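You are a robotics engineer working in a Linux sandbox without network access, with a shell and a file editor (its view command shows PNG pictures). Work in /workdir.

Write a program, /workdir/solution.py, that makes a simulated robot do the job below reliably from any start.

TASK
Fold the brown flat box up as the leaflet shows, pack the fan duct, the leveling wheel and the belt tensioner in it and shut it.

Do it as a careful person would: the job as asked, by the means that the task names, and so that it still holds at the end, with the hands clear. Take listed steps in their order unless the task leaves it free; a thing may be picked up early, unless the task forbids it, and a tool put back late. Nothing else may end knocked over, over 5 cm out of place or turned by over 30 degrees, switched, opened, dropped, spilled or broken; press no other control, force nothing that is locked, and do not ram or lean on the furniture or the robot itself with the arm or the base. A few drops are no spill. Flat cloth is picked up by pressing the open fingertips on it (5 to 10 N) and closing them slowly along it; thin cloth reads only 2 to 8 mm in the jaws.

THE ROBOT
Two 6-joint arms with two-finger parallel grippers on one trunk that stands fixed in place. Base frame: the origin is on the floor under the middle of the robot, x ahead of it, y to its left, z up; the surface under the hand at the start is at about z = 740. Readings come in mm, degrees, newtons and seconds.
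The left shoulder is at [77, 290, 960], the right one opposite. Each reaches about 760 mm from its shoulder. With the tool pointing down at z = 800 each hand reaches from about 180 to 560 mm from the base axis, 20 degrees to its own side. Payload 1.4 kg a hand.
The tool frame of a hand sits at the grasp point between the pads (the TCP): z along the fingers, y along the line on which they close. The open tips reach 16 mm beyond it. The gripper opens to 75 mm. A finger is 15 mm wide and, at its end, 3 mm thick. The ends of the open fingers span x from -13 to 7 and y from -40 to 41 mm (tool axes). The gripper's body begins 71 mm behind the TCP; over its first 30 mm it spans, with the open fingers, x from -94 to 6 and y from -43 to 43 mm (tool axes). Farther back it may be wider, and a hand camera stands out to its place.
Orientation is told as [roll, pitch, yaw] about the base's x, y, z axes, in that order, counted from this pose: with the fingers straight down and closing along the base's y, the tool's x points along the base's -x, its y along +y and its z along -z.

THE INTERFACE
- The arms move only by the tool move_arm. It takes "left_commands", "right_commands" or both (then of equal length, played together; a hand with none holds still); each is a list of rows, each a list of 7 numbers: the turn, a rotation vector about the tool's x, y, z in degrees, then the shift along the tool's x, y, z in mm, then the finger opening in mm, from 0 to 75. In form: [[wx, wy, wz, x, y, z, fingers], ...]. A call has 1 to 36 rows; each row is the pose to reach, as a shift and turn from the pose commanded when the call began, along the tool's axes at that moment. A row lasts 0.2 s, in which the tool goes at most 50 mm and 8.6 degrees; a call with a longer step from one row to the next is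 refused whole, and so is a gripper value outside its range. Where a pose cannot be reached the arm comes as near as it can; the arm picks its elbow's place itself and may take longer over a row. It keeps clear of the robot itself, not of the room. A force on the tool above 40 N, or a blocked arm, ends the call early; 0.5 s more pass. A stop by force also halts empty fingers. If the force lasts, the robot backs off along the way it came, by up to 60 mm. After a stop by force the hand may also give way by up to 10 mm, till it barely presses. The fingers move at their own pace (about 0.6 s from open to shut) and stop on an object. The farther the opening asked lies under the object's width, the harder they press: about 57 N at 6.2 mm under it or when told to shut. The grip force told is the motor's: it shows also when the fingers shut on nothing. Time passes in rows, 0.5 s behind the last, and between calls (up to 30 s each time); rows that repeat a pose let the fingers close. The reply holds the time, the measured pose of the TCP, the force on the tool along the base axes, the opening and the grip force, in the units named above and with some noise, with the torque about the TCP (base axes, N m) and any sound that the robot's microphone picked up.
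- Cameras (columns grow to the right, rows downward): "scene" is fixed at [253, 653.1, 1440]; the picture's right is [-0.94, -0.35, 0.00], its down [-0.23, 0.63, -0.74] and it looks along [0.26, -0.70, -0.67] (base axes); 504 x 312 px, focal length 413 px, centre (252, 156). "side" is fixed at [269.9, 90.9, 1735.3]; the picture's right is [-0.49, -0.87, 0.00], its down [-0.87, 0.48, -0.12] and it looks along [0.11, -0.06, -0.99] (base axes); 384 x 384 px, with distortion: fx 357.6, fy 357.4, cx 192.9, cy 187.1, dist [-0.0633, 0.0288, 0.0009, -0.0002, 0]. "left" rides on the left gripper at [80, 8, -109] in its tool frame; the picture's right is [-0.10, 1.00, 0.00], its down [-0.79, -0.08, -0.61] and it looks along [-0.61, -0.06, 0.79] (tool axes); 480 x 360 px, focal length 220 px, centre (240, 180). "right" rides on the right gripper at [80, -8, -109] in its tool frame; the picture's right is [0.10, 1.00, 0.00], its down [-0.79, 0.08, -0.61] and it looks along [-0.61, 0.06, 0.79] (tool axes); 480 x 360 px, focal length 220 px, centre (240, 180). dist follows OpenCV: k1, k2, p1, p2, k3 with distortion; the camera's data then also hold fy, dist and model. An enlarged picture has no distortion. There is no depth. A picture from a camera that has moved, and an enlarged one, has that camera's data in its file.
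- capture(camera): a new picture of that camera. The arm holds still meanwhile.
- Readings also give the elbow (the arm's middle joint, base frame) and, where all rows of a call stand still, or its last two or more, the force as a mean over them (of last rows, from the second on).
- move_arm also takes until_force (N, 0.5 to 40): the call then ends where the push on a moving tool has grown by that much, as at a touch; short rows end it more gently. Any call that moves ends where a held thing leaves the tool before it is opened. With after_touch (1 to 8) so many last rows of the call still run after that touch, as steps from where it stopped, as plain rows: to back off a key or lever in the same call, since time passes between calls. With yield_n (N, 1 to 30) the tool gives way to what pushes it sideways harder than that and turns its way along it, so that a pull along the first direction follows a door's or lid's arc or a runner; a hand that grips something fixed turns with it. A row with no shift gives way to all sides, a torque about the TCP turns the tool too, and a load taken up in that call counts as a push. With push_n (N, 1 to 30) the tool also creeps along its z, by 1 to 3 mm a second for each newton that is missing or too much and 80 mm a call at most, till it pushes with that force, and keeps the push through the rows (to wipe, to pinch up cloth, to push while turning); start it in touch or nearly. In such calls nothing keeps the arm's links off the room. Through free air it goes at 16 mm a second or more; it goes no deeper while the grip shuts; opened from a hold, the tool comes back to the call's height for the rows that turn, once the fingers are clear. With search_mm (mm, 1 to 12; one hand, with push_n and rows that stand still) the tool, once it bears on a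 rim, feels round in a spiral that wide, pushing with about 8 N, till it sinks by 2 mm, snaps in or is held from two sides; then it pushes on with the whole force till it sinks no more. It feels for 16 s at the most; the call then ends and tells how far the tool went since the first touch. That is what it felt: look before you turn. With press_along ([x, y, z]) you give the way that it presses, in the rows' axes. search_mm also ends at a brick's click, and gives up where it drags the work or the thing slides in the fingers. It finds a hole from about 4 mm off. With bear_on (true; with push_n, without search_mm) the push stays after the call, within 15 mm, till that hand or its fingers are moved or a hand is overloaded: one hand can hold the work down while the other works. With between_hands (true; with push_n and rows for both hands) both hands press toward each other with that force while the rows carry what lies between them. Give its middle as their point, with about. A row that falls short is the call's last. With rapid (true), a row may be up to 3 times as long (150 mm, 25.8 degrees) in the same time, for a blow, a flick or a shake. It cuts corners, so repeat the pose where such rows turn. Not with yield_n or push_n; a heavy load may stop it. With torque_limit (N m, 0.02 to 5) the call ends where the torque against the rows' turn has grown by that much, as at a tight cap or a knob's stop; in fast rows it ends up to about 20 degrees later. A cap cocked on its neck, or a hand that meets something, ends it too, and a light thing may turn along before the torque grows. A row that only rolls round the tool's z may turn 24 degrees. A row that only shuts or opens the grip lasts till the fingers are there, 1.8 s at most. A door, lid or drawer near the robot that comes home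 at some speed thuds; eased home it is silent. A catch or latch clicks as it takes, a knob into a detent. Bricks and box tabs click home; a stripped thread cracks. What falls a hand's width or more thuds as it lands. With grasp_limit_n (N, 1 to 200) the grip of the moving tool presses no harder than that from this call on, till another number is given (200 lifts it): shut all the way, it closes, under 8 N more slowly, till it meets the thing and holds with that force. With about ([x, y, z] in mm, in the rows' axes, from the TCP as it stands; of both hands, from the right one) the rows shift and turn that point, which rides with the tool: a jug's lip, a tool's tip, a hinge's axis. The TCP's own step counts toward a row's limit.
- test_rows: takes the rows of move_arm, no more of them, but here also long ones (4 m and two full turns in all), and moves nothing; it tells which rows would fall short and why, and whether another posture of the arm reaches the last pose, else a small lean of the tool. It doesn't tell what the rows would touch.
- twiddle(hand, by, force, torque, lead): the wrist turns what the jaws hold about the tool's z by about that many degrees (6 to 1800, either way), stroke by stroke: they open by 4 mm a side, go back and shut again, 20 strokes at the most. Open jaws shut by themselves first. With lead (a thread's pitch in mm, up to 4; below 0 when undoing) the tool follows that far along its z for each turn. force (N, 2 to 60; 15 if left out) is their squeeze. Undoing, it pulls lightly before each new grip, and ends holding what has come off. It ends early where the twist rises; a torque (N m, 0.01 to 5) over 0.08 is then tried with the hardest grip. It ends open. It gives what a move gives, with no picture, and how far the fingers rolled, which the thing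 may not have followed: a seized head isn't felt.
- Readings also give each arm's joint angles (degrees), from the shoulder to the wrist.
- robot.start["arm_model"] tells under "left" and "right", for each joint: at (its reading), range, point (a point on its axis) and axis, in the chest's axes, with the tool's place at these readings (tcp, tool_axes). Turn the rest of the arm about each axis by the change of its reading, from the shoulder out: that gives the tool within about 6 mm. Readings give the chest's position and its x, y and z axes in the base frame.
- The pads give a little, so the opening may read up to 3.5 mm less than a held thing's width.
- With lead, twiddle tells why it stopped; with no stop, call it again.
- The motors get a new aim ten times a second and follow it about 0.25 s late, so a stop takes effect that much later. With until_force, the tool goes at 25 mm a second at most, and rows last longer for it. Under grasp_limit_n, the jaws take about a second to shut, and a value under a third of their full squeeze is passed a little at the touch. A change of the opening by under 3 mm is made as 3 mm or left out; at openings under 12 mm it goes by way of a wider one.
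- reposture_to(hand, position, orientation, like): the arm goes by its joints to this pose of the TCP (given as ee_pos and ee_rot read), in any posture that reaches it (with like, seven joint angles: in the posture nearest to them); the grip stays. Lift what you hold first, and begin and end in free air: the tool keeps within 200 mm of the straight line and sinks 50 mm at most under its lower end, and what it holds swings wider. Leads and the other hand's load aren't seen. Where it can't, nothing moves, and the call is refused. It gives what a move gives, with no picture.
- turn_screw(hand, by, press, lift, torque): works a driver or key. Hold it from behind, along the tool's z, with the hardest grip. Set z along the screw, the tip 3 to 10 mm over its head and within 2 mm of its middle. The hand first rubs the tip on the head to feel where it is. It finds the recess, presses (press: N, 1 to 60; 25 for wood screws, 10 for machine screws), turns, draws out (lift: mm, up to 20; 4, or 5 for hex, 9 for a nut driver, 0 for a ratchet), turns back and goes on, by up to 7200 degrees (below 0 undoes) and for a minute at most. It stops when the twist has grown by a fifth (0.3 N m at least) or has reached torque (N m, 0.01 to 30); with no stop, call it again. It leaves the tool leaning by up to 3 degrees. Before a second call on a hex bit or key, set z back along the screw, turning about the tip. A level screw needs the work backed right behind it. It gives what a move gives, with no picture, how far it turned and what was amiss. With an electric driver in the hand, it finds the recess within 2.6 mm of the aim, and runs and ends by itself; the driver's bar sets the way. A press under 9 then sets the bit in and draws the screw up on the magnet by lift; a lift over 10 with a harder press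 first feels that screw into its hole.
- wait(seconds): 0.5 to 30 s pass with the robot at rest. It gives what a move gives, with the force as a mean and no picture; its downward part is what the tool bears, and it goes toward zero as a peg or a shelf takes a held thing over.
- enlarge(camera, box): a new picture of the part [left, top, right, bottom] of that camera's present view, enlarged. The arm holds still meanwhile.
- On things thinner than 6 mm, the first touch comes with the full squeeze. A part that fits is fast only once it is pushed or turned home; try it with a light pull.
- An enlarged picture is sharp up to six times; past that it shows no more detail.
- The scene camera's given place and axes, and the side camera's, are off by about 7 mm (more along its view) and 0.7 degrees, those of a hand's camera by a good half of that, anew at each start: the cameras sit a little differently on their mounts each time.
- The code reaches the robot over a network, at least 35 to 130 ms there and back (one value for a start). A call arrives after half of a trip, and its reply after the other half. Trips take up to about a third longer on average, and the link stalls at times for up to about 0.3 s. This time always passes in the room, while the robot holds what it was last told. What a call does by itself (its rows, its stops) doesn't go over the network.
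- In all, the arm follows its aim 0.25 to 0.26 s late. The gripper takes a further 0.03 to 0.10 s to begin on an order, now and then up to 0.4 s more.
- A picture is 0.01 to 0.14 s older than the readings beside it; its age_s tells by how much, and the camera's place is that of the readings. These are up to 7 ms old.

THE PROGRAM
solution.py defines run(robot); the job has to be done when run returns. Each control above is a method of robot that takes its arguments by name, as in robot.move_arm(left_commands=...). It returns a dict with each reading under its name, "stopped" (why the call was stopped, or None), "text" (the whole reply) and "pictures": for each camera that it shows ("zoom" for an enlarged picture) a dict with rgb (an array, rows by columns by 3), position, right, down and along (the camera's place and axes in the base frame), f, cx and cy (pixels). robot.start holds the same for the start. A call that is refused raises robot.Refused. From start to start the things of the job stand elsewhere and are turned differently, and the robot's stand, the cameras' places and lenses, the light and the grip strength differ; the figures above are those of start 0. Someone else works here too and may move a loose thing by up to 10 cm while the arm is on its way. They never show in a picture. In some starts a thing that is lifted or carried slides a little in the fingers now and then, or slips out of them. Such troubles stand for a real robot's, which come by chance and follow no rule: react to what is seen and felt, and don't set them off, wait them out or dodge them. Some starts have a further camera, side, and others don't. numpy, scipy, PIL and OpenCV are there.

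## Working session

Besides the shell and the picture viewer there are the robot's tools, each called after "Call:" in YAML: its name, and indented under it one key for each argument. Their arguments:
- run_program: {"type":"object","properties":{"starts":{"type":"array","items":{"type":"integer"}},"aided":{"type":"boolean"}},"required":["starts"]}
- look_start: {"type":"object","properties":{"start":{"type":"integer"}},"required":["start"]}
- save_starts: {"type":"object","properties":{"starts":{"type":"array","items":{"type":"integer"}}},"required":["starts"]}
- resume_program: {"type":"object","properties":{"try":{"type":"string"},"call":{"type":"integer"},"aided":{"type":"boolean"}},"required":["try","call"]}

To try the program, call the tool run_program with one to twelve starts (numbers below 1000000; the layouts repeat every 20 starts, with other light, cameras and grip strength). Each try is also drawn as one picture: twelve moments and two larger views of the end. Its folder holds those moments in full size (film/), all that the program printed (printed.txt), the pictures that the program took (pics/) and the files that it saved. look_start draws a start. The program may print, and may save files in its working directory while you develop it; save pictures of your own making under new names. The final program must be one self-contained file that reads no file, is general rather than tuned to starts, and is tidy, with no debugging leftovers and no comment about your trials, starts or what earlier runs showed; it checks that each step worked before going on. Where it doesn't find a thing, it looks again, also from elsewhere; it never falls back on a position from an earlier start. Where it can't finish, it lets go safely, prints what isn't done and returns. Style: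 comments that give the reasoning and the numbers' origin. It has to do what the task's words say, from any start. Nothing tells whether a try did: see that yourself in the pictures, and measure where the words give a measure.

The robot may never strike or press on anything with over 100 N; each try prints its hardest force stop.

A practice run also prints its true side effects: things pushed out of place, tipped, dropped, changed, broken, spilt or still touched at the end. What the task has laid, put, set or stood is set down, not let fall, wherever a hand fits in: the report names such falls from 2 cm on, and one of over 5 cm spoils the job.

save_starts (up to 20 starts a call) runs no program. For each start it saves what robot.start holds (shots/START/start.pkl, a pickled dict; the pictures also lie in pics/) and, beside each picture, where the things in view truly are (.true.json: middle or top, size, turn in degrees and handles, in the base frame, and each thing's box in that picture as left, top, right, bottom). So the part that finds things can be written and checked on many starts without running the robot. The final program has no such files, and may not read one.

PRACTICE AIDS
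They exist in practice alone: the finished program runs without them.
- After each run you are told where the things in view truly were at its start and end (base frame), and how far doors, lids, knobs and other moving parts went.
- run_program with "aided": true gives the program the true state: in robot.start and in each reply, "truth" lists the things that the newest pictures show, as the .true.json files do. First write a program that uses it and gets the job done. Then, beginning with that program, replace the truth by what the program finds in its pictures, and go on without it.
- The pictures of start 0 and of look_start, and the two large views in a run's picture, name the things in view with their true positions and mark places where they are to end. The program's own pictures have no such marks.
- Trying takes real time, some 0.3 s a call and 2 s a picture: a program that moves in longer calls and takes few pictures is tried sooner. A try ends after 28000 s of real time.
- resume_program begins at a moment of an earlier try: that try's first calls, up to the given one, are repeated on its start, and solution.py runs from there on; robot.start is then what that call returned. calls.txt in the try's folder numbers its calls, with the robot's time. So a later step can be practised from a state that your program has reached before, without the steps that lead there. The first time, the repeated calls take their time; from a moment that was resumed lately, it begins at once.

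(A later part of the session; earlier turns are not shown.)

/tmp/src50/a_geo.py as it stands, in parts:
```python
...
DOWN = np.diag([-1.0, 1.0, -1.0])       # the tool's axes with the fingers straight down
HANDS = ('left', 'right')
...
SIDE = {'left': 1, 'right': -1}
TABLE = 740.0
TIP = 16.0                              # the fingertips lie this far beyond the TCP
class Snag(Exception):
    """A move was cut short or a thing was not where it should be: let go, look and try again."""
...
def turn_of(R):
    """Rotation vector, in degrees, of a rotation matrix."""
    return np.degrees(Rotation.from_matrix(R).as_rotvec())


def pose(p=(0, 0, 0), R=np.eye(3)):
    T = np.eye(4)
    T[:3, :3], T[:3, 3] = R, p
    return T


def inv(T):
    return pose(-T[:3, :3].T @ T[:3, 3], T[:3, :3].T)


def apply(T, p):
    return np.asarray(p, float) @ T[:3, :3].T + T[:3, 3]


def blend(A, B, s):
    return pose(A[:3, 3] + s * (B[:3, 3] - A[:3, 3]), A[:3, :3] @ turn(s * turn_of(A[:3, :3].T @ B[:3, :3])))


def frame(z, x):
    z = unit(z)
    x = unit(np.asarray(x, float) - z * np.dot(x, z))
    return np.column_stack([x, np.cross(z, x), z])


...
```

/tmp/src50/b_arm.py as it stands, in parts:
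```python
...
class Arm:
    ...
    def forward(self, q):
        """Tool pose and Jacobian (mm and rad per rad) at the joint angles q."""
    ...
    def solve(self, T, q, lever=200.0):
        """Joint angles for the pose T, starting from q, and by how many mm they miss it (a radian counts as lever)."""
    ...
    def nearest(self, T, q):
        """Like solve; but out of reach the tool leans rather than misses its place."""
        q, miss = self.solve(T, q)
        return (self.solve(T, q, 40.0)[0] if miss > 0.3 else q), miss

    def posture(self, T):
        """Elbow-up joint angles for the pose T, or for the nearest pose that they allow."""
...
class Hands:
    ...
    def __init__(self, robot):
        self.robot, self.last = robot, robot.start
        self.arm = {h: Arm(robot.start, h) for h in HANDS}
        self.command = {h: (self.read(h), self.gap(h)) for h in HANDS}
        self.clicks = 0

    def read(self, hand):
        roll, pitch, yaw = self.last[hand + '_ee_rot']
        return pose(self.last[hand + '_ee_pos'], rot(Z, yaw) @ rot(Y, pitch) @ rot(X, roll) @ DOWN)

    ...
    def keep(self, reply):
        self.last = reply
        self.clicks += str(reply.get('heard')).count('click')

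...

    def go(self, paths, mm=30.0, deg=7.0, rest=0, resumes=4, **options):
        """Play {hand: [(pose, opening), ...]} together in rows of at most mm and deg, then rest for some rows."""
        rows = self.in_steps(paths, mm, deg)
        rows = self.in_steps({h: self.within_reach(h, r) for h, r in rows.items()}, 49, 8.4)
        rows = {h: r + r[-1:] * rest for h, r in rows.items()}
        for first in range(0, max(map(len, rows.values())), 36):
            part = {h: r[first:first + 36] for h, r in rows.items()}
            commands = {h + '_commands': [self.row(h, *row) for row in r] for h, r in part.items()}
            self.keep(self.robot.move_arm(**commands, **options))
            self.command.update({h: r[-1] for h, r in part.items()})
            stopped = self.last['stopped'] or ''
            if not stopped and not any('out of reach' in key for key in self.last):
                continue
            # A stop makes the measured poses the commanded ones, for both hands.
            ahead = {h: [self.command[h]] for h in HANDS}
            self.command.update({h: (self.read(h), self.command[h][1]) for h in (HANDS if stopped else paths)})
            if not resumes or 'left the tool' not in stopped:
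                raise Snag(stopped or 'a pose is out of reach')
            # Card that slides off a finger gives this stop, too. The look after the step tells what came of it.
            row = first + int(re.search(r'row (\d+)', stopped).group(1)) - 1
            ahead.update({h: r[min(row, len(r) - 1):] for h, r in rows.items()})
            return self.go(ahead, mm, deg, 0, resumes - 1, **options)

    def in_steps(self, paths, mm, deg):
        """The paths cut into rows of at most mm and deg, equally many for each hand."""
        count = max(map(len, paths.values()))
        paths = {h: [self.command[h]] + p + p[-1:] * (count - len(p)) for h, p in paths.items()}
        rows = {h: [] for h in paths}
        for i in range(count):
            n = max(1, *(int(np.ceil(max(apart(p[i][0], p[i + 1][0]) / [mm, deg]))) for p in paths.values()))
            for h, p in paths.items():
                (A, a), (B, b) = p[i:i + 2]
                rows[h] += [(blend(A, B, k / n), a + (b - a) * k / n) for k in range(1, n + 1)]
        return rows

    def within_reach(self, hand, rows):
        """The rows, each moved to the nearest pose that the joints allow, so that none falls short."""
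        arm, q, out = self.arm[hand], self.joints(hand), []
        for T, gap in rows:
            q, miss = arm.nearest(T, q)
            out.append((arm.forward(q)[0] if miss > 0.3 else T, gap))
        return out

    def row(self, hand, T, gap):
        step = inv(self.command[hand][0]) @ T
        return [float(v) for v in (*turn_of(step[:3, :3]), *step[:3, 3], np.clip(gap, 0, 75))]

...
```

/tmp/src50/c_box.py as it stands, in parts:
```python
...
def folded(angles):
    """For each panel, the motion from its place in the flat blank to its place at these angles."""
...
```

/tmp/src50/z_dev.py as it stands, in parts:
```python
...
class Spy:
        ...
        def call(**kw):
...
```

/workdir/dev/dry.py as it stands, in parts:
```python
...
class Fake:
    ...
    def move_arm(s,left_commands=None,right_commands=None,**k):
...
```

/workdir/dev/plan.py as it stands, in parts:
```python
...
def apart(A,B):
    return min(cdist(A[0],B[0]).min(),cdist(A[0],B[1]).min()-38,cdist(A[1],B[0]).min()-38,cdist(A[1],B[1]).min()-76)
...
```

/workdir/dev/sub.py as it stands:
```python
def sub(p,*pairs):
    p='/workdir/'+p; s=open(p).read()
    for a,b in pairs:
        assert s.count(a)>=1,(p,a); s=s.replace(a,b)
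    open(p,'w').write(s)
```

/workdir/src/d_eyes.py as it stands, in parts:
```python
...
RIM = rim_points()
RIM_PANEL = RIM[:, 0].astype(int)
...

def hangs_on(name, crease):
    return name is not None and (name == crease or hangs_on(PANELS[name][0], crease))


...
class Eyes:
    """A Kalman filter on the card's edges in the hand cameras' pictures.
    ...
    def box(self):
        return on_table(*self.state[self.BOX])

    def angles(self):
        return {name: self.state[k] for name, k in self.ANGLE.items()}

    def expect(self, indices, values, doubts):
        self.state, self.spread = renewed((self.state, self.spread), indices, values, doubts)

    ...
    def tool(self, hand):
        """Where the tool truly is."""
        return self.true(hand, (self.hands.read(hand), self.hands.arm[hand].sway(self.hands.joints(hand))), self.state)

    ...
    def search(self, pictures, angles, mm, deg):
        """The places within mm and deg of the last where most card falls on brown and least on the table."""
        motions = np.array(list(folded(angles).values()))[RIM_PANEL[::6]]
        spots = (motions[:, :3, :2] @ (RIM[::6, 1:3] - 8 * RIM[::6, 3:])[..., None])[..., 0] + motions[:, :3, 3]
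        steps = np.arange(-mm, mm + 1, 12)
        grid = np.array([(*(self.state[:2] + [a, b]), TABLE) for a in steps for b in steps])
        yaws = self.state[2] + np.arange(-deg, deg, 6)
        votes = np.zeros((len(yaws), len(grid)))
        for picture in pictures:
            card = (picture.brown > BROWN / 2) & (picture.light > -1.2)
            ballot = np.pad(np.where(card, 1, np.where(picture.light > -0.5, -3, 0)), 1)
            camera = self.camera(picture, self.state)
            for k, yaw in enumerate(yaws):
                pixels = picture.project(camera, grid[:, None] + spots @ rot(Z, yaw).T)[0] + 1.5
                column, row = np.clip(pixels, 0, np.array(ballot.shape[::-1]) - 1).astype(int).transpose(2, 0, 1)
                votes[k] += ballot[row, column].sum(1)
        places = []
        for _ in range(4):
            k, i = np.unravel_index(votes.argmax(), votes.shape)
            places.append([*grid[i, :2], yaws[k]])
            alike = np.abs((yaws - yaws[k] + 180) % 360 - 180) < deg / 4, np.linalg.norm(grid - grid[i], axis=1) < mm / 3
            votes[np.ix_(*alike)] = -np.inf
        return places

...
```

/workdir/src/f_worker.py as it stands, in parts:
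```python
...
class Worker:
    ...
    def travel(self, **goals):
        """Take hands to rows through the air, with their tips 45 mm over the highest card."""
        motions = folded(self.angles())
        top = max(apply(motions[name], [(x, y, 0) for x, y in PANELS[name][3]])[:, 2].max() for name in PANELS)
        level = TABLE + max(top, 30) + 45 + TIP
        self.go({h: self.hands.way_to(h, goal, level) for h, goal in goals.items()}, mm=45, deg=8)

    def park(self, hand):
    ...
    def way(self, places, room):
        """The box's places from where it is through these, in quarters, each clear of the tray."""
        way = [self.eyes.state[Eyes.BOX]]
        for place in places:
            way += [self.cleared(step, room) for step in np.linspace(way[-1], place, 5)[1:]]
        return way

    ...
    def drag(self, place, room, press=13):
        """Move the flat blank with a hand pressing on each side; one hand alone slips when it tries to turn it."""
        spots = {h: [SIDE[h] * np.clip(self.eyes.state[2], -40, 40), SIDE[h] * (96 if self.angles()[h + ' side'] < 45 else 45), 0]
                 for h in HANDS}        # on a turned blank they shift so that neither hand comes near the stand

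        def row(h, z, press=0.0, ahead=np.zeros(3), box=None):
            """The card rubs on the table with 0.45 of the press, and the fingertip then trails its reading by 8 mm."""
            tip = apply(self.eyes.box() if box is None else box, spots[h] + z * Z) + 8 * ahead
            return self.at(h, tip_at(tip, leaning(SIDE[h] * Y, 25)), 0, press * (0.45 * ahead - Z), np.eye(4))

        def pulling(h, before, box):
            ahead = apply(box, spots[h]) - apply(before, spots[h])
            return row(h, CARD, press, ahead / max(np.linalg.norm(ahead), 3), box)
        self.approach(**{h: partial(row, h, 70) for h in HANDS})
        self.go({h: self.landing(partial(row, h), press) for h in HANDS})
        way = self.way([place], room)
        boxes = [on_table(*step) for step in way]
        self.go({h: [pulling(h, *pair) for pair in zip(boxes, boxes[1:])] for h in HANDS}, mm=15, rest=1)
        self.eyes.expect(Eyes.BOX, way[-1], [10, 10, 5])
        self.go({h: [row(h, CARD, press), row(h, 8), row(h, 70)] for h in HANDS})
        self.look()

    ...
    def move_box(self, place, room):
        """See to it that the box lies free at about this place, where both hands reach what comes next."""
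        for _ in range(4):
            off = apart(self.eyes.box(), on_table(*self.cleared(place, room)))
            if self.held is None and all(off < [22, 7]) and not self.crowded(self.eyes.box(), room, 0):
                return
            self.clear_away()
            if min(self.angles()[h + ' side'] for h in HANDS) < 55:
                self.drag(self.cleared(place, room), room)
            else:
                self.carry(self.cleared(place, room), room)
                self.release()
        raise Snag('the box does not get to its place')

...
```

```bash
cd /workdir; for r in 043 044 045 046 047 048; do echo "== $r"; grep -E "LID|LF" runs/${r}_start0/printed.txt | tail -14 | cut -c1-210; done
```

```text
== 043
 #249 [-61  27  48][  1   0 -20] box 378 156 109 t0 BW 91 LID 59 LF 89 LW 91 RW 89
(69, 0, 0) #253 [  6 -21  68][ 0  1 -3] box 378 157 108 t0 BW 90 LID 69 LF 89 LW 91 RW 89
(69, 6, 2) #256 [ 18 -21  64][ 0 -1 -3] box 377 158 108 t0 BW 88 LID 71 LF 89 LW 91 RW 89
(69, 12, 3) #259 [ 27 -21  61][3 4 0] box 376 159 108 t0 BW 85 LID 75 LF 89 LW 91 RW 89
(8, 69) #262 [-58  23  64][ 2 -1  0] box 373 164 107 t0 BW 85 LID 78 LF 98 LW 91 RW 89
(14, 69) #265 [-56  17  64][2 1 0] box 364 175 101 t0 BW 85 LID 79 LF 113 LW 91 RW 89
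(14, 74) #268 [-62  18  55][0 2 1] box 354 190 91 t0 BW 86 LID 80 LF 114 LW 91 RW 89
(14, 81) #271 [-67  22  49][0 2 0] box 347 201 83 t0 BW 86 LID 84 LF 110 RW 89
pusher off #274 [ 22 -21  51][ 0 -1 -4] box 347 202 83 t0 BW 86 LID 84 LF 91 RW 89
(90, 88, 5) #277 [ 15 -20  44][-1  0 -2] box 345 193 82 t0 BW 91 LID 90 LF 91 RW 89
(90, 91, 7) #280 [ 15 -20  41][-2  0 -5] box 344 188 81 t0 BW 91 LID 92 LF 89 LW 90 RW 89
(90, 94, 12) #283 [ 15 -20  40][ -3   1 -12] box 344 188 81 t0 BW 91 LID 92 LF 89 LW 90 RW 89
(90, 94, 22) #286 [ 16 -20  38][ -3   1 -21] box 344 188 81 t0 BW 91 LID 92 LF 89 LW 90 RW 89
free #291  box 342 175 79 t0 BW 81 LID 64 LF 89 LW 90 RW 89
== 044
front [ 1.  1. -2.] #225 [-93  -1  34][1 0 0] box 380 150 109 t0 LF 65 LW 91 RW 89
pushed [ 1. -1. -1.] #228 [-74   7  33][ 0 -2  0] box 381 155 112 t0 LF 65 LW 91 RW 89
pressed #231 [-64   2  47][  1  -1 -19] box 381 156 112 t0 LF 65 LW 91 RW 89
90 #235 [ 85   1 146][-1 -3  1] box 381 156 112 t1 BW 78 LID 7 LF 67 LW 91 RW 89
 #235 [-64   2  47][  1  -2 -20] box 381 156 112 t1 BW 78 LID 7 LF 67 LW 91 RW 89
146 #238 [15 -1 81][ 0 -2 -4] box 381 156 112 t0 BW 91 LID 55 LF 67 LW 91 RW 89
straddle #241 [ 14  -3 102][ -5   1 -11] box 381 156 112 t0 BW 91 LID 63 LF 76 LW 91 RW 89
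 #241 [50 -3 52][ -5   1 -11] box 381 156 112 t0 BW 91 LID 63 LF 76 LW 91 RW 89
(62, 65.1, 10, 4.5) L[ 11.   2. -21.] R[ 0.  1. -3.] #245 [-74  -1  96][0 3 0] box 381 156 112 t0 BW 91 LID 81 LF 58 LW 91 RW 89
(63, 80, 0, 4) L[  9.   2. -21.] R[-10.  -5.   3.] #248 [-54   5  76][0 4 0] box 381 155 112 t0 BW 91 LID 83 LF 48 LW 91 RW 89
(65, 93, 0, 4) L[ 11.   3. -22.] R[-16.  -6.  -5.] #251 [-42   5  76][ 0 -3  0] box 382 152 112 t0 BW 91 LID 84 LF 40 LW 91 RW 89
(68, 105, 0, 6) L[ 17.   3. -25.] R[-22.  -6. -11.] #254 [-24   6  74][ 0 -5  0] box 387 141 111 t0 BW 91 LID 85 LF 37 LW 91 RW 89
(76, 105, 0, 8) L[ 21.   3. -29.] R[-11.  -1. -13.] #257 [-32  -1  63][ 0 -2 -2] box 392 125 110 t0 BW 91 LID 85 LF 31 LW 91 RW 89
TROUBLE cut box 392 112 110 t0 BW 90 LID 84 LF 40 LW 91 RW 89
== 045
straddle #241 [28  2 74][-5  0 -4] box 381 156 112 t0 BW 91 LID 51 LF 67 LW 91 RW 89
 #241 [68  2 27][-5  0 -4] box 381 156 112 t0 BW 91 LID 51 LF 67 LW 91 RW 89
(62, 65.1, 10, 4.5) L[ 0. -1.  1.] R[ 4. -1.  0.] #245 [-68   0  93][ 1 -1  0] box 385 147 111 t0 BW 91 LID 54 LF 68 LW 91 RW 89
(63, 80, 0, 4) L[ 4. -2. -2.] R[-4.  2.  2.] #248 [-46   1  77][ 3  0 -1] box 391 134 113 t0 BW 91 LID 52 LF 98 LW 91 RW 89
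(65, 93, 0, 4) L[ 6. -3. -6.] R[-14.  -3.  -1.] #251 [-31   2  72][ 2 -1 -1] box 396 118 114 t0 BW 91 LID 50 LF 123 LW 91 RW 89
(68, 105, 0, 6) L[ 12.  -1. -10.] R[-19.  -3.  -9.] #254 [-17   3  72][ 3 -1  0] box 405 98 113 t0 BW 91 LID 51 LF 148 LW 91 RW 89
(76, 105, 0, 8) L[14.  2. -9.] R[-11.  -3.  -3.] #257 [-29   3  53][ 2 -1  1] box 414 81 109 t0 BW 91 LID 62 LF 141 LW 91 RW 89
(82, 98, 0, 14) L[15.  1. -9.] R[-8. -4. -0.] #260 [-35   3  50][-2  4  1] box 421 63 105 t0 BW 91 LID 68 LF 146 LW 91 RW 89
pusher off #263 [17 -1 46][ 0 -1 -4] box 422 49 108 t0 BW 87 LID 93 LF 86 LW 91 RW 89
(90, 88, 14) #266 [12  0 43][ -4   0 -11] box 422 49 108 t0 BW 91 LID 92 LF 89 LW 91 RW 89
(90, 92, 22) #269 [12  1 41][ -3   1 -20] box 422 49 108 t0 BW 91 LID 92 LF 88 LW 91 RW 89
free #274  box 425 38 107 t0 BW 76 LID 62 LF 84 LW 91 RW 89
later #277  box 425 38 107 t0 BW 76 LID 62 LF 84 LW 90 RW 89
later #280  box 425 38 107 t0 BW 76 LID 62 LF 84 LW 90 RW 89
== 046
pressed #231 [-63   3  47][  1  -1 -20] box 381 156 112 t0 LF 65 LW 91 RW 89
90 #235 [ 86   1 146][-3 -2  1] box 381 156 112 t0 BW 78 LID 7 LF 67 LW 91 RW 89
 #235 [-63   3  47][  2  -3 -20] box 381 156 112 t0 BW 78 LID 7 LF 67 LW 91 RW 89
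143 #238 [16 -1 86][ 0 -1 -3] box 381 156 112 t0 BW 91 LID 51 LF 67 LW 91 RW 89
straddle #241 [23  2 80][-2  1 -2] box 381 156 112 t0 BW 91 LID 50 LF 67 LW 91 RW 89
 #241 [68  2 29][-2  1 -2] box 381 156 112 t0 BW 91 LID 50 LF 67 LW 91 RW 89
(66, 65.1, 10, 3) L[ 1. -0. -0.] R[-2. -0. -2.] #245 [-76   0  85][ 0 -3  0] box 381 156 112 t0 BW 91 LID 64 LF 67 LW 91 RW 89
(66, 82, 0, 3) L[ 1. -0.  1.] R[ 0.  2. -1.] #248 [-67  -2  72][ 2 -3  0] box 381 158 113 t0 BW 90 LID 66 LF 81 LW 91 RW 89
(67, 95, 0, 3) L[-1. -1.  2.] R[-2.  0. -1.] #251 [-60   0  67][ 3 -6 -2] box 380 160 114 t0 BW 90 LID 69 LF 90 LW 91 RW 89
(69, 106, 0, 4) L[-3. -1.  4.] R[-3.  0. -3.] #254 [-55   0  63][ 3 -1 -1] box 378 162 114 t0 BW 88 LID 74 LF 90 LW 91 RW 89
(77, 104, 0, 5) L[-2. -1. -3.] R[-2.  0. -2.] #257 [-58   0  52][ 1  1 -1] box 378 162 114 t0 BW 91 LID 72 LF 94 LW 91 RW 89
(83, 96, 0, 8) L[-3. -1. -7.] R[-4. -0. -2.] #260 [-59   0  52][ 0  1 -2] box 378 162 114 t0 BW 91 LID 72 LF 93 LW 91 RW 89
pusher off #263 [ 7  1 62][-4  0 -9] box 382 157 114 t0 BW 91 LID 72 LF 91 LW 91 RW 89
TROUBLE flap box 382 157 114 t0 BW 91 LID 72 LF 91 LW 91 RW 89
== 047
pressed #231 [-63   2  47][  1  -2 -20] box 381 156 112 t0 LF 65 LW 91 RW 89
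90 #235 [ 86   1 146][-2 -4  1] box 381 156 112 t0 BW 78 LID 7 LF 67 LW 91 RW 89
 #235 [-63   2  47][  1  -2 -20] box 381 156 112 t0 BW 78 LID 7 LF 67 LW 91 RW 89
143 #238 [16 -1 86][ 1 -1 -5] box 381 156 112 t0 BW 91 LID 52 LF 67 LW 91 RW 89
straddle #241 [25  2 79][-3 -1 -2] box 381 156 112 t0 BW 91 LID 50 LF 67 LW 91 RW 89
 #241 [69  2 30][-3 -1 -2] box 381 156 112 t0 BW 91 LID 50 LF 67 LW 91 RW 89
[-70.  95.   0.  62.   2.] L[ 1. -1. -2.] R[-1. -1. -1.] shift 0.0 #245 [-75   1  92][ 1 -2 -1] box 383 152 112 t0 BW 91 LID 55 LF 68 LW 91 RW 89
[-60.  80.   2.  62.   2.] L[ 2. -1. -2.] R[-3.  2. -2.] shift -1.1 #248 [-63  -2  78][ 2  1 -1] box 384 151 112 t0 BW 91 LID 55 LF 88 LW 91 RW 89
[-53.  72.   3.  63.   2.] L[ 2. -1. -3.] R[-4.  2. -4.] shift -2.0 #251 [-56  -2  72][2 1 0] box 384 151 112 t0 BW 91 LID 55 LF 102 LW 91 RW 89
[-53.  70.   3.  64.   2.] L[ 4. -1. -2.] R[-4.  2. -0.] shift -3.0 #254 [-57  -2  67][1 2 0] box 384 150 112 t0 BW 91 LID 58 LF 104 LW 91 RW 89
[-53.  54.   2.  76.   3.] L[ 6. -1. -8.] R[ 0. -0. -4.] shift -3.9 #257 [-62   0  54][ 2  2 -1] box 385 146 111 t0 BW 91 LID 63 LF 106 LW 91 RW 89
[-54.  53.   2.  84.   6.] L[  7.  -1. -14.] R[ 0.  0. -5.] shift -1.9 #260 [-64   0  54][ 0  4 -2] box 385 145 111 t0 BW 91 LID 64 LF 106 LW 91 RW 89
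pusher off #263 [24 -1 63][ 0  0 -6] box 387 133 112 t0 BW 84 LID 74 LF 56 LW 91 RW 89
TROUBLE flap box 387 133 112 t0 BW 84 LID 74 LF 56 LW 91 RW 89
== 048
pressed #231 [-63   3  48][  1  -2 -18] box 381 157 112 t0 LF 65 LW 91 RW 89
90 #235 [ 87   0 146][-2 -2  0] box 381 157 112 t0 BW 78 LID 7 LF 67 LW 91 RW 89
 #235 [-63   3  48][  1  -2 -18] box 381 157 112 t0 BW 78 LID 7 LF 67 LW 91 RW 89
154 #238 [ 7  0 77][ 1  2 -1] box 381 157 112 t0 BW 91 LID 62 LF 67 LW 91 RW 89
lean 24 #241 [-62   3  47][  2  -2 -17] box 381 157 112 t0 BW 90 LID 61 LF 76 LW 91 RW 89
lean 10 #244 [-62   4  46][  3  -3 -17] box 381 157 112 t0 BW 91 LID 59 LF 92 LW 91 RW 89
(90, 74, 5) #247 [ 7  1 77][ -9  -2 -12] box 381 157 112 t0 BW 91 LID 60 LF 94 LW 91 RW 89
(90, 82, 8) #250 [ 6  0 54][-3  2 -7] box 381 157 112 t0 BW 88 LID 83 LF 107 LW 91 RW 89
holder off #253 [ 7  0 47][-1  0 -4] box 381 157 113 t0 BW 87 LID 92 LF 87 LW 91 RW 89
(90, 88, 8) #256 [ 6  0 42][-1  0 -7] box 381 157 113 t0 BW 89 LID 94 LF 86 LW 91 RW 89
(90, 92, 14) #259 [ 5  0 40][ -1   0 -15] box 381 157 113 t0 BW 90 LID 93 LF 88 LW 91 RW 89
free #264  box 381 157 113 t0 BW 87 LID 95 LF 85 LW 91 RW 89
later #267  box 381 157 113 t0 BW 87 LID 95 LF 85 LW 91 RW 89
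later #270  box 381 157 113 t0 BW 87 LID 95 LF 85 LW 91 RW 89
```

```bash
cd /workdir; python3 - <<'E'
exec(open('dev/sub.py').read())
s=open('src/b_arm.py').read()
a=s.index('    def go(self, paths'); b=s.index('    def row(self, hand, T, gap)')
s=s[:a]+'''    def go(self, paths, mm=30.0, deg=7.0, rest=0, resumes=4, **options):
        """Play {hand: [(pose, opening), ...]} together in rows of at most mm and deg, then rest for some rows."""
        rows, swings = {}, []
        for hand, path in self.in_steps(paths, mm, deg).items():
            rows[hand], swing = self.within_reach(hand, path)
            swings.append(swing)
        # Near a straight elbow a short way takes a wide swing of the joints; at over 7 degrees a row the arm sways.
        rows = {h: r + r[-1:] * rest for h, r in self.in_steps(rows, 49, 8.4, np.max(swings, axis=0) / 7).items()}
        for first in range(0, max(map(len, rows.values())), 36):
            done, trouble, slight = self.play({h: r[first:first + 36] for h, r in rows.items()}, **options)
            if trouble and not (slight and resumes):
                raise Snag(trouble)
            if trouble:
                ahead = {h: r[min(first + done, len(r) - 1):] for h, r in rows.items()}
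                return self.go(ahead, mm, deg, 0, resumes - 1, **options)

    def play(self, rows, **options):
        """One call. Tells how many rows it did, what cut it short, and whether that is too slight to give up for."""
        commands = {h + '_commands': [self.row(h, *row) for row in r] for h, r in rows.items()}
        self.keep(self.robot.move_arm(**commands, **options))
        short = ' '.join(text for key, text in self.last.items() if 'out of reach' in key)
        trouble = self.last['stopped'] or short
        named = re.search(r'row (\\d+)', trouble)
        done = min(int(named.group(1)) if named else 36, *map(len, rows.values()))
        self.command.update({h: r[done - 1] for h, r in rows.items()})
        if self.last['stopped']:
            # A stop makes the measured poses the commanded ones, for both hands. Card that slides off a finger
            # gives one, too; the look after the step tells what came of it.
            pressing = self.command
            self.command = {h: (self.read(h), pressing[h][1]) for h in HANDS}
            self.adrift.clear()
            slight = 'left the tool' in trouble
            rows.update({h: [pressing[h]] for h in HANDS if h not in rows})
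            return done, trouble, slight
        if short:       # the command then lies somewhere short of that row
            self.adrift.update(rows)
        return done, trouble, all(float(miss) < 9 for miss in re.findall(r'([\\d.]+) (?:mm|degrees)', short))

'''+s[b:]
open('src/b_arm.py','w').write(s)
E
```

```text
(no output)
```

```bash
cd /workdir; python3 - <<'E'
exec(open('dev/sub.py').read())
s=open('src/b_arm.py').read()
a=s.index('    def go(self, paths')
s=s[:a]+'''    def go(self, paths, mm=30.0, deg=7.0, rest=0, resumes=4, **options):
        """Play {hand: [(pose, opening), ...]} together in rows of at most mm and deg, then rest for some rows."""
        reachable = {h: self.within_reach(h, r) for h, r in self.in_steps(paths, mm, deg).items()}
        # Near a straight elbow a short way takes a wide swing of the joints; at over 7 degrees a row the arm sways.
        swings = np.max([swing for _, swing in reachable.values()], axis=0)
        rows = self.in_steps({h: r for h, (r, _) in reachable.items()}, 49, 8.4, np.ceil(swings / 7))
        rows = {h: r + r[-1:] * rest for h, r in rows.items()}
        count = max(map(len, rows.values()))
        for first in range(0, count, 36):
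            commands = {h + '_commands': [self.row(h, *row) for row in r[first:first + 36]] for h, r in rows.items()}
            self.keep(self.robot.move_arm(**commands, **options))
            short = {key.split()[0]: text for key, text in self.last.items() if 'out of reach' in key}
            trouble = self.last['stopped'] or ' '.join(short.values())
            named = re.search(r'row (\\d+)', trouble)
            last = min(first + (int(named.group(1)) if named else 36), count) - 1
            self.command.update({h: r[last] for h, r in rows.items()})
            if not trouble:
                continue
            ahead = {h: rows[h][last:] if h in rows else [self.command[h]] for h in HANDS}
            if self.last['stopped']:
                # A stop makes the measured poses the commanded ones, for both hands. Card that slides off a
                # finger gives a stop, too; then the move goes on, and the look after it tells what came of it.
                slight, reset = 'left the tool' in trouble, HANDS
            else:
                slight = all(float(miss) < 9 for miss in re.findall(r'([\\d.]+) (?:mm|degrees)', trouble))
                reset = () if slight else short
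                self.adrift.update(short)
            self.command.update({h: (self.read(h), self.command[h][1]) for h in reset})
            if not (slight and resumes):
                raise Snag(trouble)
            return self.go(ahead, mm, deg, 0, resumes - 1, **options)

    def anchor(self, hand):
        """Rows are relative, so one that fell short leaves an offset. This takes it out; call it in free air."""
        if hand in self.adrift:
            T = self.command[hand][0]
            with suppress(self.robot.Refused):
                self.keep(self.robot.reposture_to(
                    hand=hand, position=T[:3, 3].tolist(), like=self.last[hand + '_joint angles'],
                    orientation=Rotation.from_matrix(T[:3, :3] @ DOWN).as_euler('xyz', degrees=True).tolist()))
                self.adrift.remove(hand)

    def in_steps(self, paths, mm, deg, least=None):
        """The paths cut into rows of at most mm and deg, equally many for each hand."""
        count = max(map(len, paths.values()))
        paths = {h: [self.command[h]] + p + p[-1:] * (count - len(p)) for h, p in paths.items()}
        rows = {h: [] for h in paths}
        for i, n in enumerate(np.ones(count) if least is None else least):
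            n = int(max(1, n, *(np.ceil(max(apart(p[i][0], p[i + 1][0]) / [mm, deg])) for p in paths.values())))
            for h, p in paths.items():
                (A, a), (B, b) = p[i:i + 2]
                rows[h] += [(blend(A, B, k / n), a + (b - a) * k / n) for k in range(1, n + 1)]
        return rows

    def within_reach(self, hand, rows):
        """The rows, each moved to the nearest pose that the joints allow; and how far each swings the upper arm."""
        arm, out = self.arm[hand], []
        joints = [arm.nearest(self.command[hand][0], self.joints(hand))[0]]
        for T, gap in rows:
            q, miss = arm.nearest(T, joints[-1])
            out.append((arm.forward(q)[0] if miss > 0.3 else T, gap))
            joints.append(q)
        return out, np.abs(np.diff(joints, axis=0))[:, :3].max(1)

    def row(self, hand, T, gap):
        step = inv(self.command[hand][0]) @ T
        return [float(v) for v in (*turn_of(step[:3, :3]), *step[:3, 3], np.clip(gap, 0, 75))]

    def way_to(self, hand, goal, level):
        """A way up, across at level(x, y) and down to the goal. It is even in the joints, so the wrist unwinds."""
        def raised(T):
            return pose([*T[:2, 3], max(T[2, 3], level(T[:2, 3]))], T[:3, :3])
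        arm, (start, gap) = self.arm[hand], self.command[hand]
        if all(apart(start, goal[0]) < [45, 25]):
            return [goal]
        first, last = arm.solve(start, self.joints(hand))[0], arm.posture(goal[0])
        across = [(raised(arm.forward(first + s * (last - first))[0]), gap + s * (goal[1] - gap))
                  for s in np.linspace(0, 1, 7)[1:-1]]
        return [(raised(start), gap)] + across + [goal]
'''
open('src/b_arm.py','w').write(s)
sub('src/b_arm.py',("        self.clicks = 0\n","        self.adrift = set()     # the hands whose commanded pose is not known exactly\n        self.clicks = 0\n"))
sub('src/d_eyes.py',("def hangs_on(",'''def rim_at(angles, inset=0):
    """The rim points, so many mm in from the edges, in the box frame."""
    motions = np.array(list(folded(angles).values()))[RIM_PANEL]
    return (motions[:, :3, :2] @ (RIM[:, 1:3] - inset * RIM[:, 3:])[..., None])[..., 0] + motions[:, :3, 3]


def hangs_on('''),
("""        motions = np.array(list(folded(angles).values()))[RIM_PANEL[::6]]
        spots = (motions[:, :3, :2] @ (RIM[::6, 1:3] - 8 * RIM[::6, 3:])[..., None])[..., 0] + motions[:, :3, 3]
""","""        spots = rim_at(angles, 8)[::6]
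"""))
sub('src/f_worker.py',('''        """Take hands to rows through the air, with their tips 45 mm over the highest card."""
        motions = folded(self.angles())
        top = max(apply(motions[name], [(x, y, 0) for x, y in PANELS[name][3]])[:, 2].max() for name in PANELS)
        level = TABLE + max(top, 30) + 45 + TIP
        self.go({h: self.hands.way_to(h, goal, level) for h, goal in goals.items()}, mm=45, deg=8)
''','''        """Take hands to rows through the air, with their tips 45 mm over the parts and over any card near by."""
        rim = apply(self.eyes.box(), rim_at(self.angles()))

        def level(spot):
            off = np.maximum(np.linalg.norm(rim[:, :2] - spot, axis=1) - 110, 0)       # a hand is 110 mm in radius
            return max((rim[:, 2] - off).max(), TABLE + 30) + 45 + TIP
        self.go({h: self.hands.way_to(h, goal, level) for h, goal in goals.items()}, mm=45, deg=8)
        for hand in goals:
            self.hands.anchor(hand)
'''),
('''        spots = {h: [SIDE[h] * np.clip(self.eyes.state[2], -40, 40), SIDE[h] * (96 if self.angles()[h + ' side'] < 45 else 45), 0]
                 for h in HANDS}        # on a turned blank they shift so that neither hand comes near the stand
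''','''        # On a turned blank the spot that is nearer to the stand shifts away from it.
        spots = {h: np.array([np.clip(s * self.eyes.state[2], 0, 40), s * (96 if self.angles()[h + ' side'] < 45 else 45), 0])
                 for h, s in SIDE.items()}
'''),
('''        def row(h, z, press=0.0, ahead=np.zeros(3), box=None):
            """The card rubs on the table with 0.45 of the press, and the fingertip then trails its reading by 8 mm."""
            tip = apply(self.eyes.box() if box is None else box, spots[h] + z * Z) + 8 * ahead
''','''        def row(h, z, press=0.0, ahead=np.zeros(3), box=None, lead=0.0):
            """The card rubs on the table with about 0.45 of the press."""
            tip = apply(self.eyes.box() if box is None else box, spots[h] + z * Z) + lead * ahead
'''),
('''        def pulling(h, before, box):
            ahead = apply(box, spots[h]) - apply(before, spots[h])
            return row(h, CARD, press, ahead / max(np.linalg.norm(ahead), 3), box)
''','''        def pulling(h, before, box, lead=8.0):
            """A fingertip that drags trails its reading by 8 mm."""
            ahead = apply(box, spots[h]) - apply(before, spots[h])
            return row(h, CARD, press, ahead / max(np.linalg.norm(ahead), 3), box, lead)

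        def lagging(h):
            ahead = apply(boxes[-1], spots[h]) - apply(boxes[-2], spots[h])
            miss = apply(boxes[-1], spots[h]) - apply(self.eyes.tool(h), TIP * Z)
            return np.clip(8 + miss @ ahead / max(np.linalg.norm(ahead), 3), 0, 25)
'''),
('''mm=15, rest=1)
        self.eyes.expect(Eyes.BOX, way[-1], [10, 10, 5])
''','''mm=15, rest=1)
        self.go({h: [pulling(h, *boxes[-2:], 8 + lagging(h))] for h in HANDS}, mm=8, rest=1)      # for a rougher table
        self.eyes.expect(Eyes.BOX, way[-1], [10, 10, 5])
'''),
("all(off < [22, 7])","all(off < [22, 9])"))
E
cat dev/plan.py | head -70; cat dev/dry.py
```

```text
import pickle, itertools
for f in ('a_geo','b_arm','c_box'): exec(open('/workdir/src/%s.py'%f).read())
np.set_printoptions(precision=1, suppress=True, linewidth=200)
st=pickle.load(open('/workdir/shots/0/start.pkl','rb'))
ARM={h:Arm(st,h) for h in HANDS}
def grid(name,step=5):
    o=np.array(PANELS[name][3],np.float32)
    lo,hi=o.min(0),o.max(0)
    g=np.array([(x,y) for x in np.arange(lo[0],hi[0],step) for y in np.arange(lo[1],hi[1],step) if cv2.pointPolygonTest(o,(float(x),float(y)),False)>=0])
    e=np.vstack([a+(b-a)*np.linspace(0,1,int(np.linalg.norm(b-a)/3)+2)[:,None] for a,b in zip(o,np.roll(o,1,0))])
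    g=np.vstack([g,e]); return np.c_[g,np.full(len(g),1.5)]
GRID={n:grid(n) for n in PANELS}
def inside(p,gap,m=0):
    x,y,d=p[:,0],np.abs(p[:,1]),16-p[:,2]
    t=np.interp(d,[0,30,70],[2.3,7.5,25])
    fin=(d>-m)&(d<87)&(x<7+m)&(x>np.maximum(-98,-5-1.3*d)-m*1.4)&(y>gap/2-m)&(y<gap/2+t+m)
    body=(d>85-m)&(d<150)&(x>-94-m)&(x<6+m)&(y<44+m)
    wr=(d>=150)&(d<290)&(np.hypot(x+44,y)<42+m)
    cam=(d>105-m)&(d<145+m)&(x>0)&(x<100+m)&(y<np.where(x>55,28,14)+m)
    return fin|body|wr|cam
def hull(gap):
    g=np.stack(np.meshgrid(np.arange(-100,105,8.),np.arange(-64,65,8.),16-np.arange(0,290,8.)),-1).reshape(-1,3)
    g=g[inside(g,gap,2)&~inside(g,gap,-10)]
    return np.vstack([g,[[x,s*(gap/2+1),16] for x in(-5,7) for s in (1,-1)]])
HULL={g:hull(g) for g in (0,40,75)}
SLABM=18
def slab(P):
    d=np.maximum(np.abs(P-[45,0,830])-[123,400,30],0); return np.linalg.norm(d,axis=1).min()
def box_slab(box,ang):
    M=folded(ang); return min(slab(apply(box@M[n],GRID[n][-60:])) for n in ('lid','lid flap','left lid wing','right lid wing'))
def hits(T,gap,box,ang,skip=(),m=3):
    M=folded(ang); Ti=inv(T)@box
    out=[n for n in PANELS if n not in skip and inside(apply(Ti@M[n],GRID[n]),gap,m).any()]
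    P=apply(T,HULL[min(HULL,key=lambda g:abs(g-gap))][:-4])
    if P[:,2].min()<742 : out.append('table')
    if slab(P)<SLABM: out.append('slab')
    if np.hypot(P[:,0]+43,P[:,1]).min()<45: out.append('mast')
    for y in (300,-300):
        if ((np.hypot(P[:,0]-60,P[:,1]-y)<85)&(P[:,2]<1010)).any(): out.append('base')
    return out
def links(hand,q):
    a=ARM[hand]; T=a.chest; pts=[]
    for point,axis,angle in zip(a.points,a.axes,q-a.zero):
        pts.append(apply(T,point)); R=turn(axis*angle); T=T@pose(point-R@point,R)
    return np.array(pts)
def cloud(hand,T,q,gap):
    L=links(hand,q); s=np.linspace(0,1,10)[:,None]
    arm=np.vstack([L[1]+(L[2]-L[1])*s,L[2]+(L[3]-L[2])*s])
    return apply(T,HULL[min(HULL,key=lambda g:abs(g-gap))][::3]),arm
from scipy.spatial.distance import cdist
def apart(A,B):
    return min(cdist(A[0],B[0]).min(),cdist(A[0],B[1]).min()-38,cdist(A[1],B[0]).min()-38,cdist(A[1],B[1]).min()-76)
def ik(hand,T,q=None):
    a=ARM[hand]
    if q is None:
        w=apply(T,[-44,0,-200]); s=1 if hand=='left' else -1
        j1=-np.degrees(np.arctan2(w[1]-s*300,w[0]-60)); best=None
        for j7 in (0,80,-80):
            q0=np.array([j1,20,88,70,90,j7]); r=a.solve(T,q0)
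            if best is None or r[1]<best[1]: best=r
            if r[1]<0.3: break
        q,e=best
    else: q,e=a.solve(T,q)
    marg=np.minimum(q-a.range[:,0],a.range[:,1]-q)
    L=links(hand,q); reach=np.linalg.norm(L[3]-L[1])
    return q,e,marg.min(),reach
import pickle, sys, json, time, traceback, glob
for f in sorted(glob.glob('/workdir/src/[a-h]_*.py')): exec(compile(open(f).read(),f.split('/')[-1],'exec'))
src=open('/workdir/dev/plan.py').read(); src=src[src.index('np.set_print'):].replace('def apart(','def gap_between(')
exec(src)
class Fake:
    Refused=RuntimeError
    def __init__(s,start):
        s.start=start; s.state=dict(start); s.job=None; s.n=0; s.t=0; s.notes={}; s.pics=0; s.step='survey'
        s.q={h:np.array(s.state[h+'_joint angles'])[JOINTS] for h in HANDS}
        s.T={h:pose(s.state[h+'_ee_pos'],(lambda r:rot(Z,r[2])@rot(Y,r[1])@rot(X,r[0])@DOWN)(s.state[h+'_ee_rot'])) for h in HANDS}
        s.g={h:s.state[h+'_finger_gap'] for h in HANDS}; s.arm={h:Arm(start,h) for h in HANDS}
    def note(s,k,v,f=max):
        fr=[x for x in traceback.extract_stack() if x.filename.startswith(('g_','f_')) and x.name not in('achieve','steer','travel','approach','at','aim','<lambda>')]
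        w=(s.step,'%s:%d'%(fr[-1].name,fr[-1].lineno) if fr else '',k); s.notes[w]=f(s.notes.get(w,v),v)
    def move_arm(s,left_commands=None,right_commands=None,**k):
        s.n+=1; cmd={h:c for h,c in zip(HANDS,(left_commands,right_commands)) if c}; T0=dict(s.T); n=len(next(iter(cmd.values()))); s.t+=.2*n+.6
        free=any(x.name=='travel' for x in traceback.extract_stack())
        for i in range(n):
            for h,c in cmd.items():
                T=T0[h]@pose(c[i][3:6],turn(c[i][:3])); d=apart(s.T[h],T)
                if d[0]>50.01 or d[1]>8.6: s.note('STEP',1)
                s.T[h],s.g[h]=T,c[i][6]; q,e=s.arm[h].solve(T,s.q[h])
                if np.abs(q-s.q[h]).max()>30: s.note(h[0]+' jump',np.abs(q-s.q[h]).max())
                s.q[h]=q
                if e>2: s.note(h[0]+' IK',e)
            if i%2 and i<n-1: continue
            for h in cmd:
                for x in hits(s.T[h],s.g[h],s.job.eyes.box(),s.job.angles(),m=0):
                    if (free and s.step!='survey' and x!='slab') or x in('mast','base'): s.note(h[0]+' hits '+x,1)
                d=slab(apply(s.T[h],HULL[min(HULL,key=lambda g:abs(g-s.g[h]))]))
                if d<25: s.note(h[0]+' slab',d+.01,min)
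            d=gap_between(*[cloud(h,s.T[h],s.q[h],s.g[h]) for h in HANDS])
            if d<33: s.note('apart',d,min)
        return s.reply()
    def reply(s):
        r=dict(s.state); r['stopped']=None
        for h in HANDS:
            e=Rotation.from_matrix(s.T[h][:3,:3]@DOWN.T).as_euler('xyz',degrees=True)
            r.update({h+'_ee_pos':s.T[h][:3,3],h+'_ee_rot':e,h+'_finger_gap':46 if h=='right' and s.g[h]==0 and 'pack' in s.step else s.g[h],h+'_joint angles':np.insert(s.q[h],2,0),h+'_force':np.zeros(3)})
        r['time_s']=s.t; r['heard']='click click'; return r
    def wait(s,seconds): s.t+=seconds; return s.reply()
def dry(k):
    global part_in,tray_in
    S=pickle.load(open(f'/workdir/shots/{k}/start.pkl','rb')); T={t['name']:t for t in json.load(open(f'/workdir/shots/{k}/pics/000_left.true.json'))['things']}
    f=Fake(S); j=Job(f); f.job=j; E=j.eyes; P={n:pose([*T[n]['centre'][:2],744],rot(Z,T[n]['yaw']+90)) for n in PARTS}
    tray=apply(P['leveling wheel'],[(x,y,0) for x in range(-130,131,10) for y in range(-65,66,10)])[:,:2]
    def snap(*h): f.pics+=len(h); E.pictures=list(h); return E.pictures
    def look(hands,cases=({},),slack=1,stray=None):
        snap(*hands)
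        if stray and stray[1]==180: b=T['brown flat box']; E.state[:3]=[*b['centre'][:2],b['yaw']+90]
        for n,a in cases[0].items(): E.state[E.ANGLE[n]]=a
        if slack==3 and f.step.startswith('pack') and f.g['right']==75 and hands==['right']: n=f.step[9:]; P[n]=E.box()@pose([*PARTS[n].berth[:2],3])
        return True
    E.snap=snap; E.look=look; E.calibrate=lambda h:True
    part_in=lambda e,p,n:(P[n],True); tray_in=lambda *a:tray
    def pushing(s,T,force):
        G=s.forward(s.posture(T))[0]; d=apart(G,T)
        if d[0]>3 or d[1]>4: f.note('lr'[int(s.shoulder[1]<0)]+' clamp',complex(round(d[0]),round(d[1])),lambda a,b:complex(max(a.real,b.real),max(a.imag,b.imag)))
        return G
    Arm.pushing=pushing
    j.survey(); poses=[]
    for step in j.steps():
        f.step=step[0]; j.achieve(*step); p=tuple(E.state[:3].round().astype(int).tolist())
        if not poses or np.abs(np.subtract(p,poses[-1])).max()>3: poses.append(p)
    print('##',k,'t %.0f calls %d pics %d'%(f.t,f.n,f.pics),poses); last=None; o=''
    for (st,w,key),v in f.notes.items():
        if st!=last: o+='\n  '+st+':'; last=st; lw=None
        if w!=lw: o+=' ['+w+']'; lw=w
        o+=' %s %s;'%(key,'%.0f/%.0f'%(v.real,v.imag) if isinstance(v,complex) else '%.0f'%v if v!=1 else '')
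    print(o[1:])
for k in sys.argv[1:]: dry(int(k))
```

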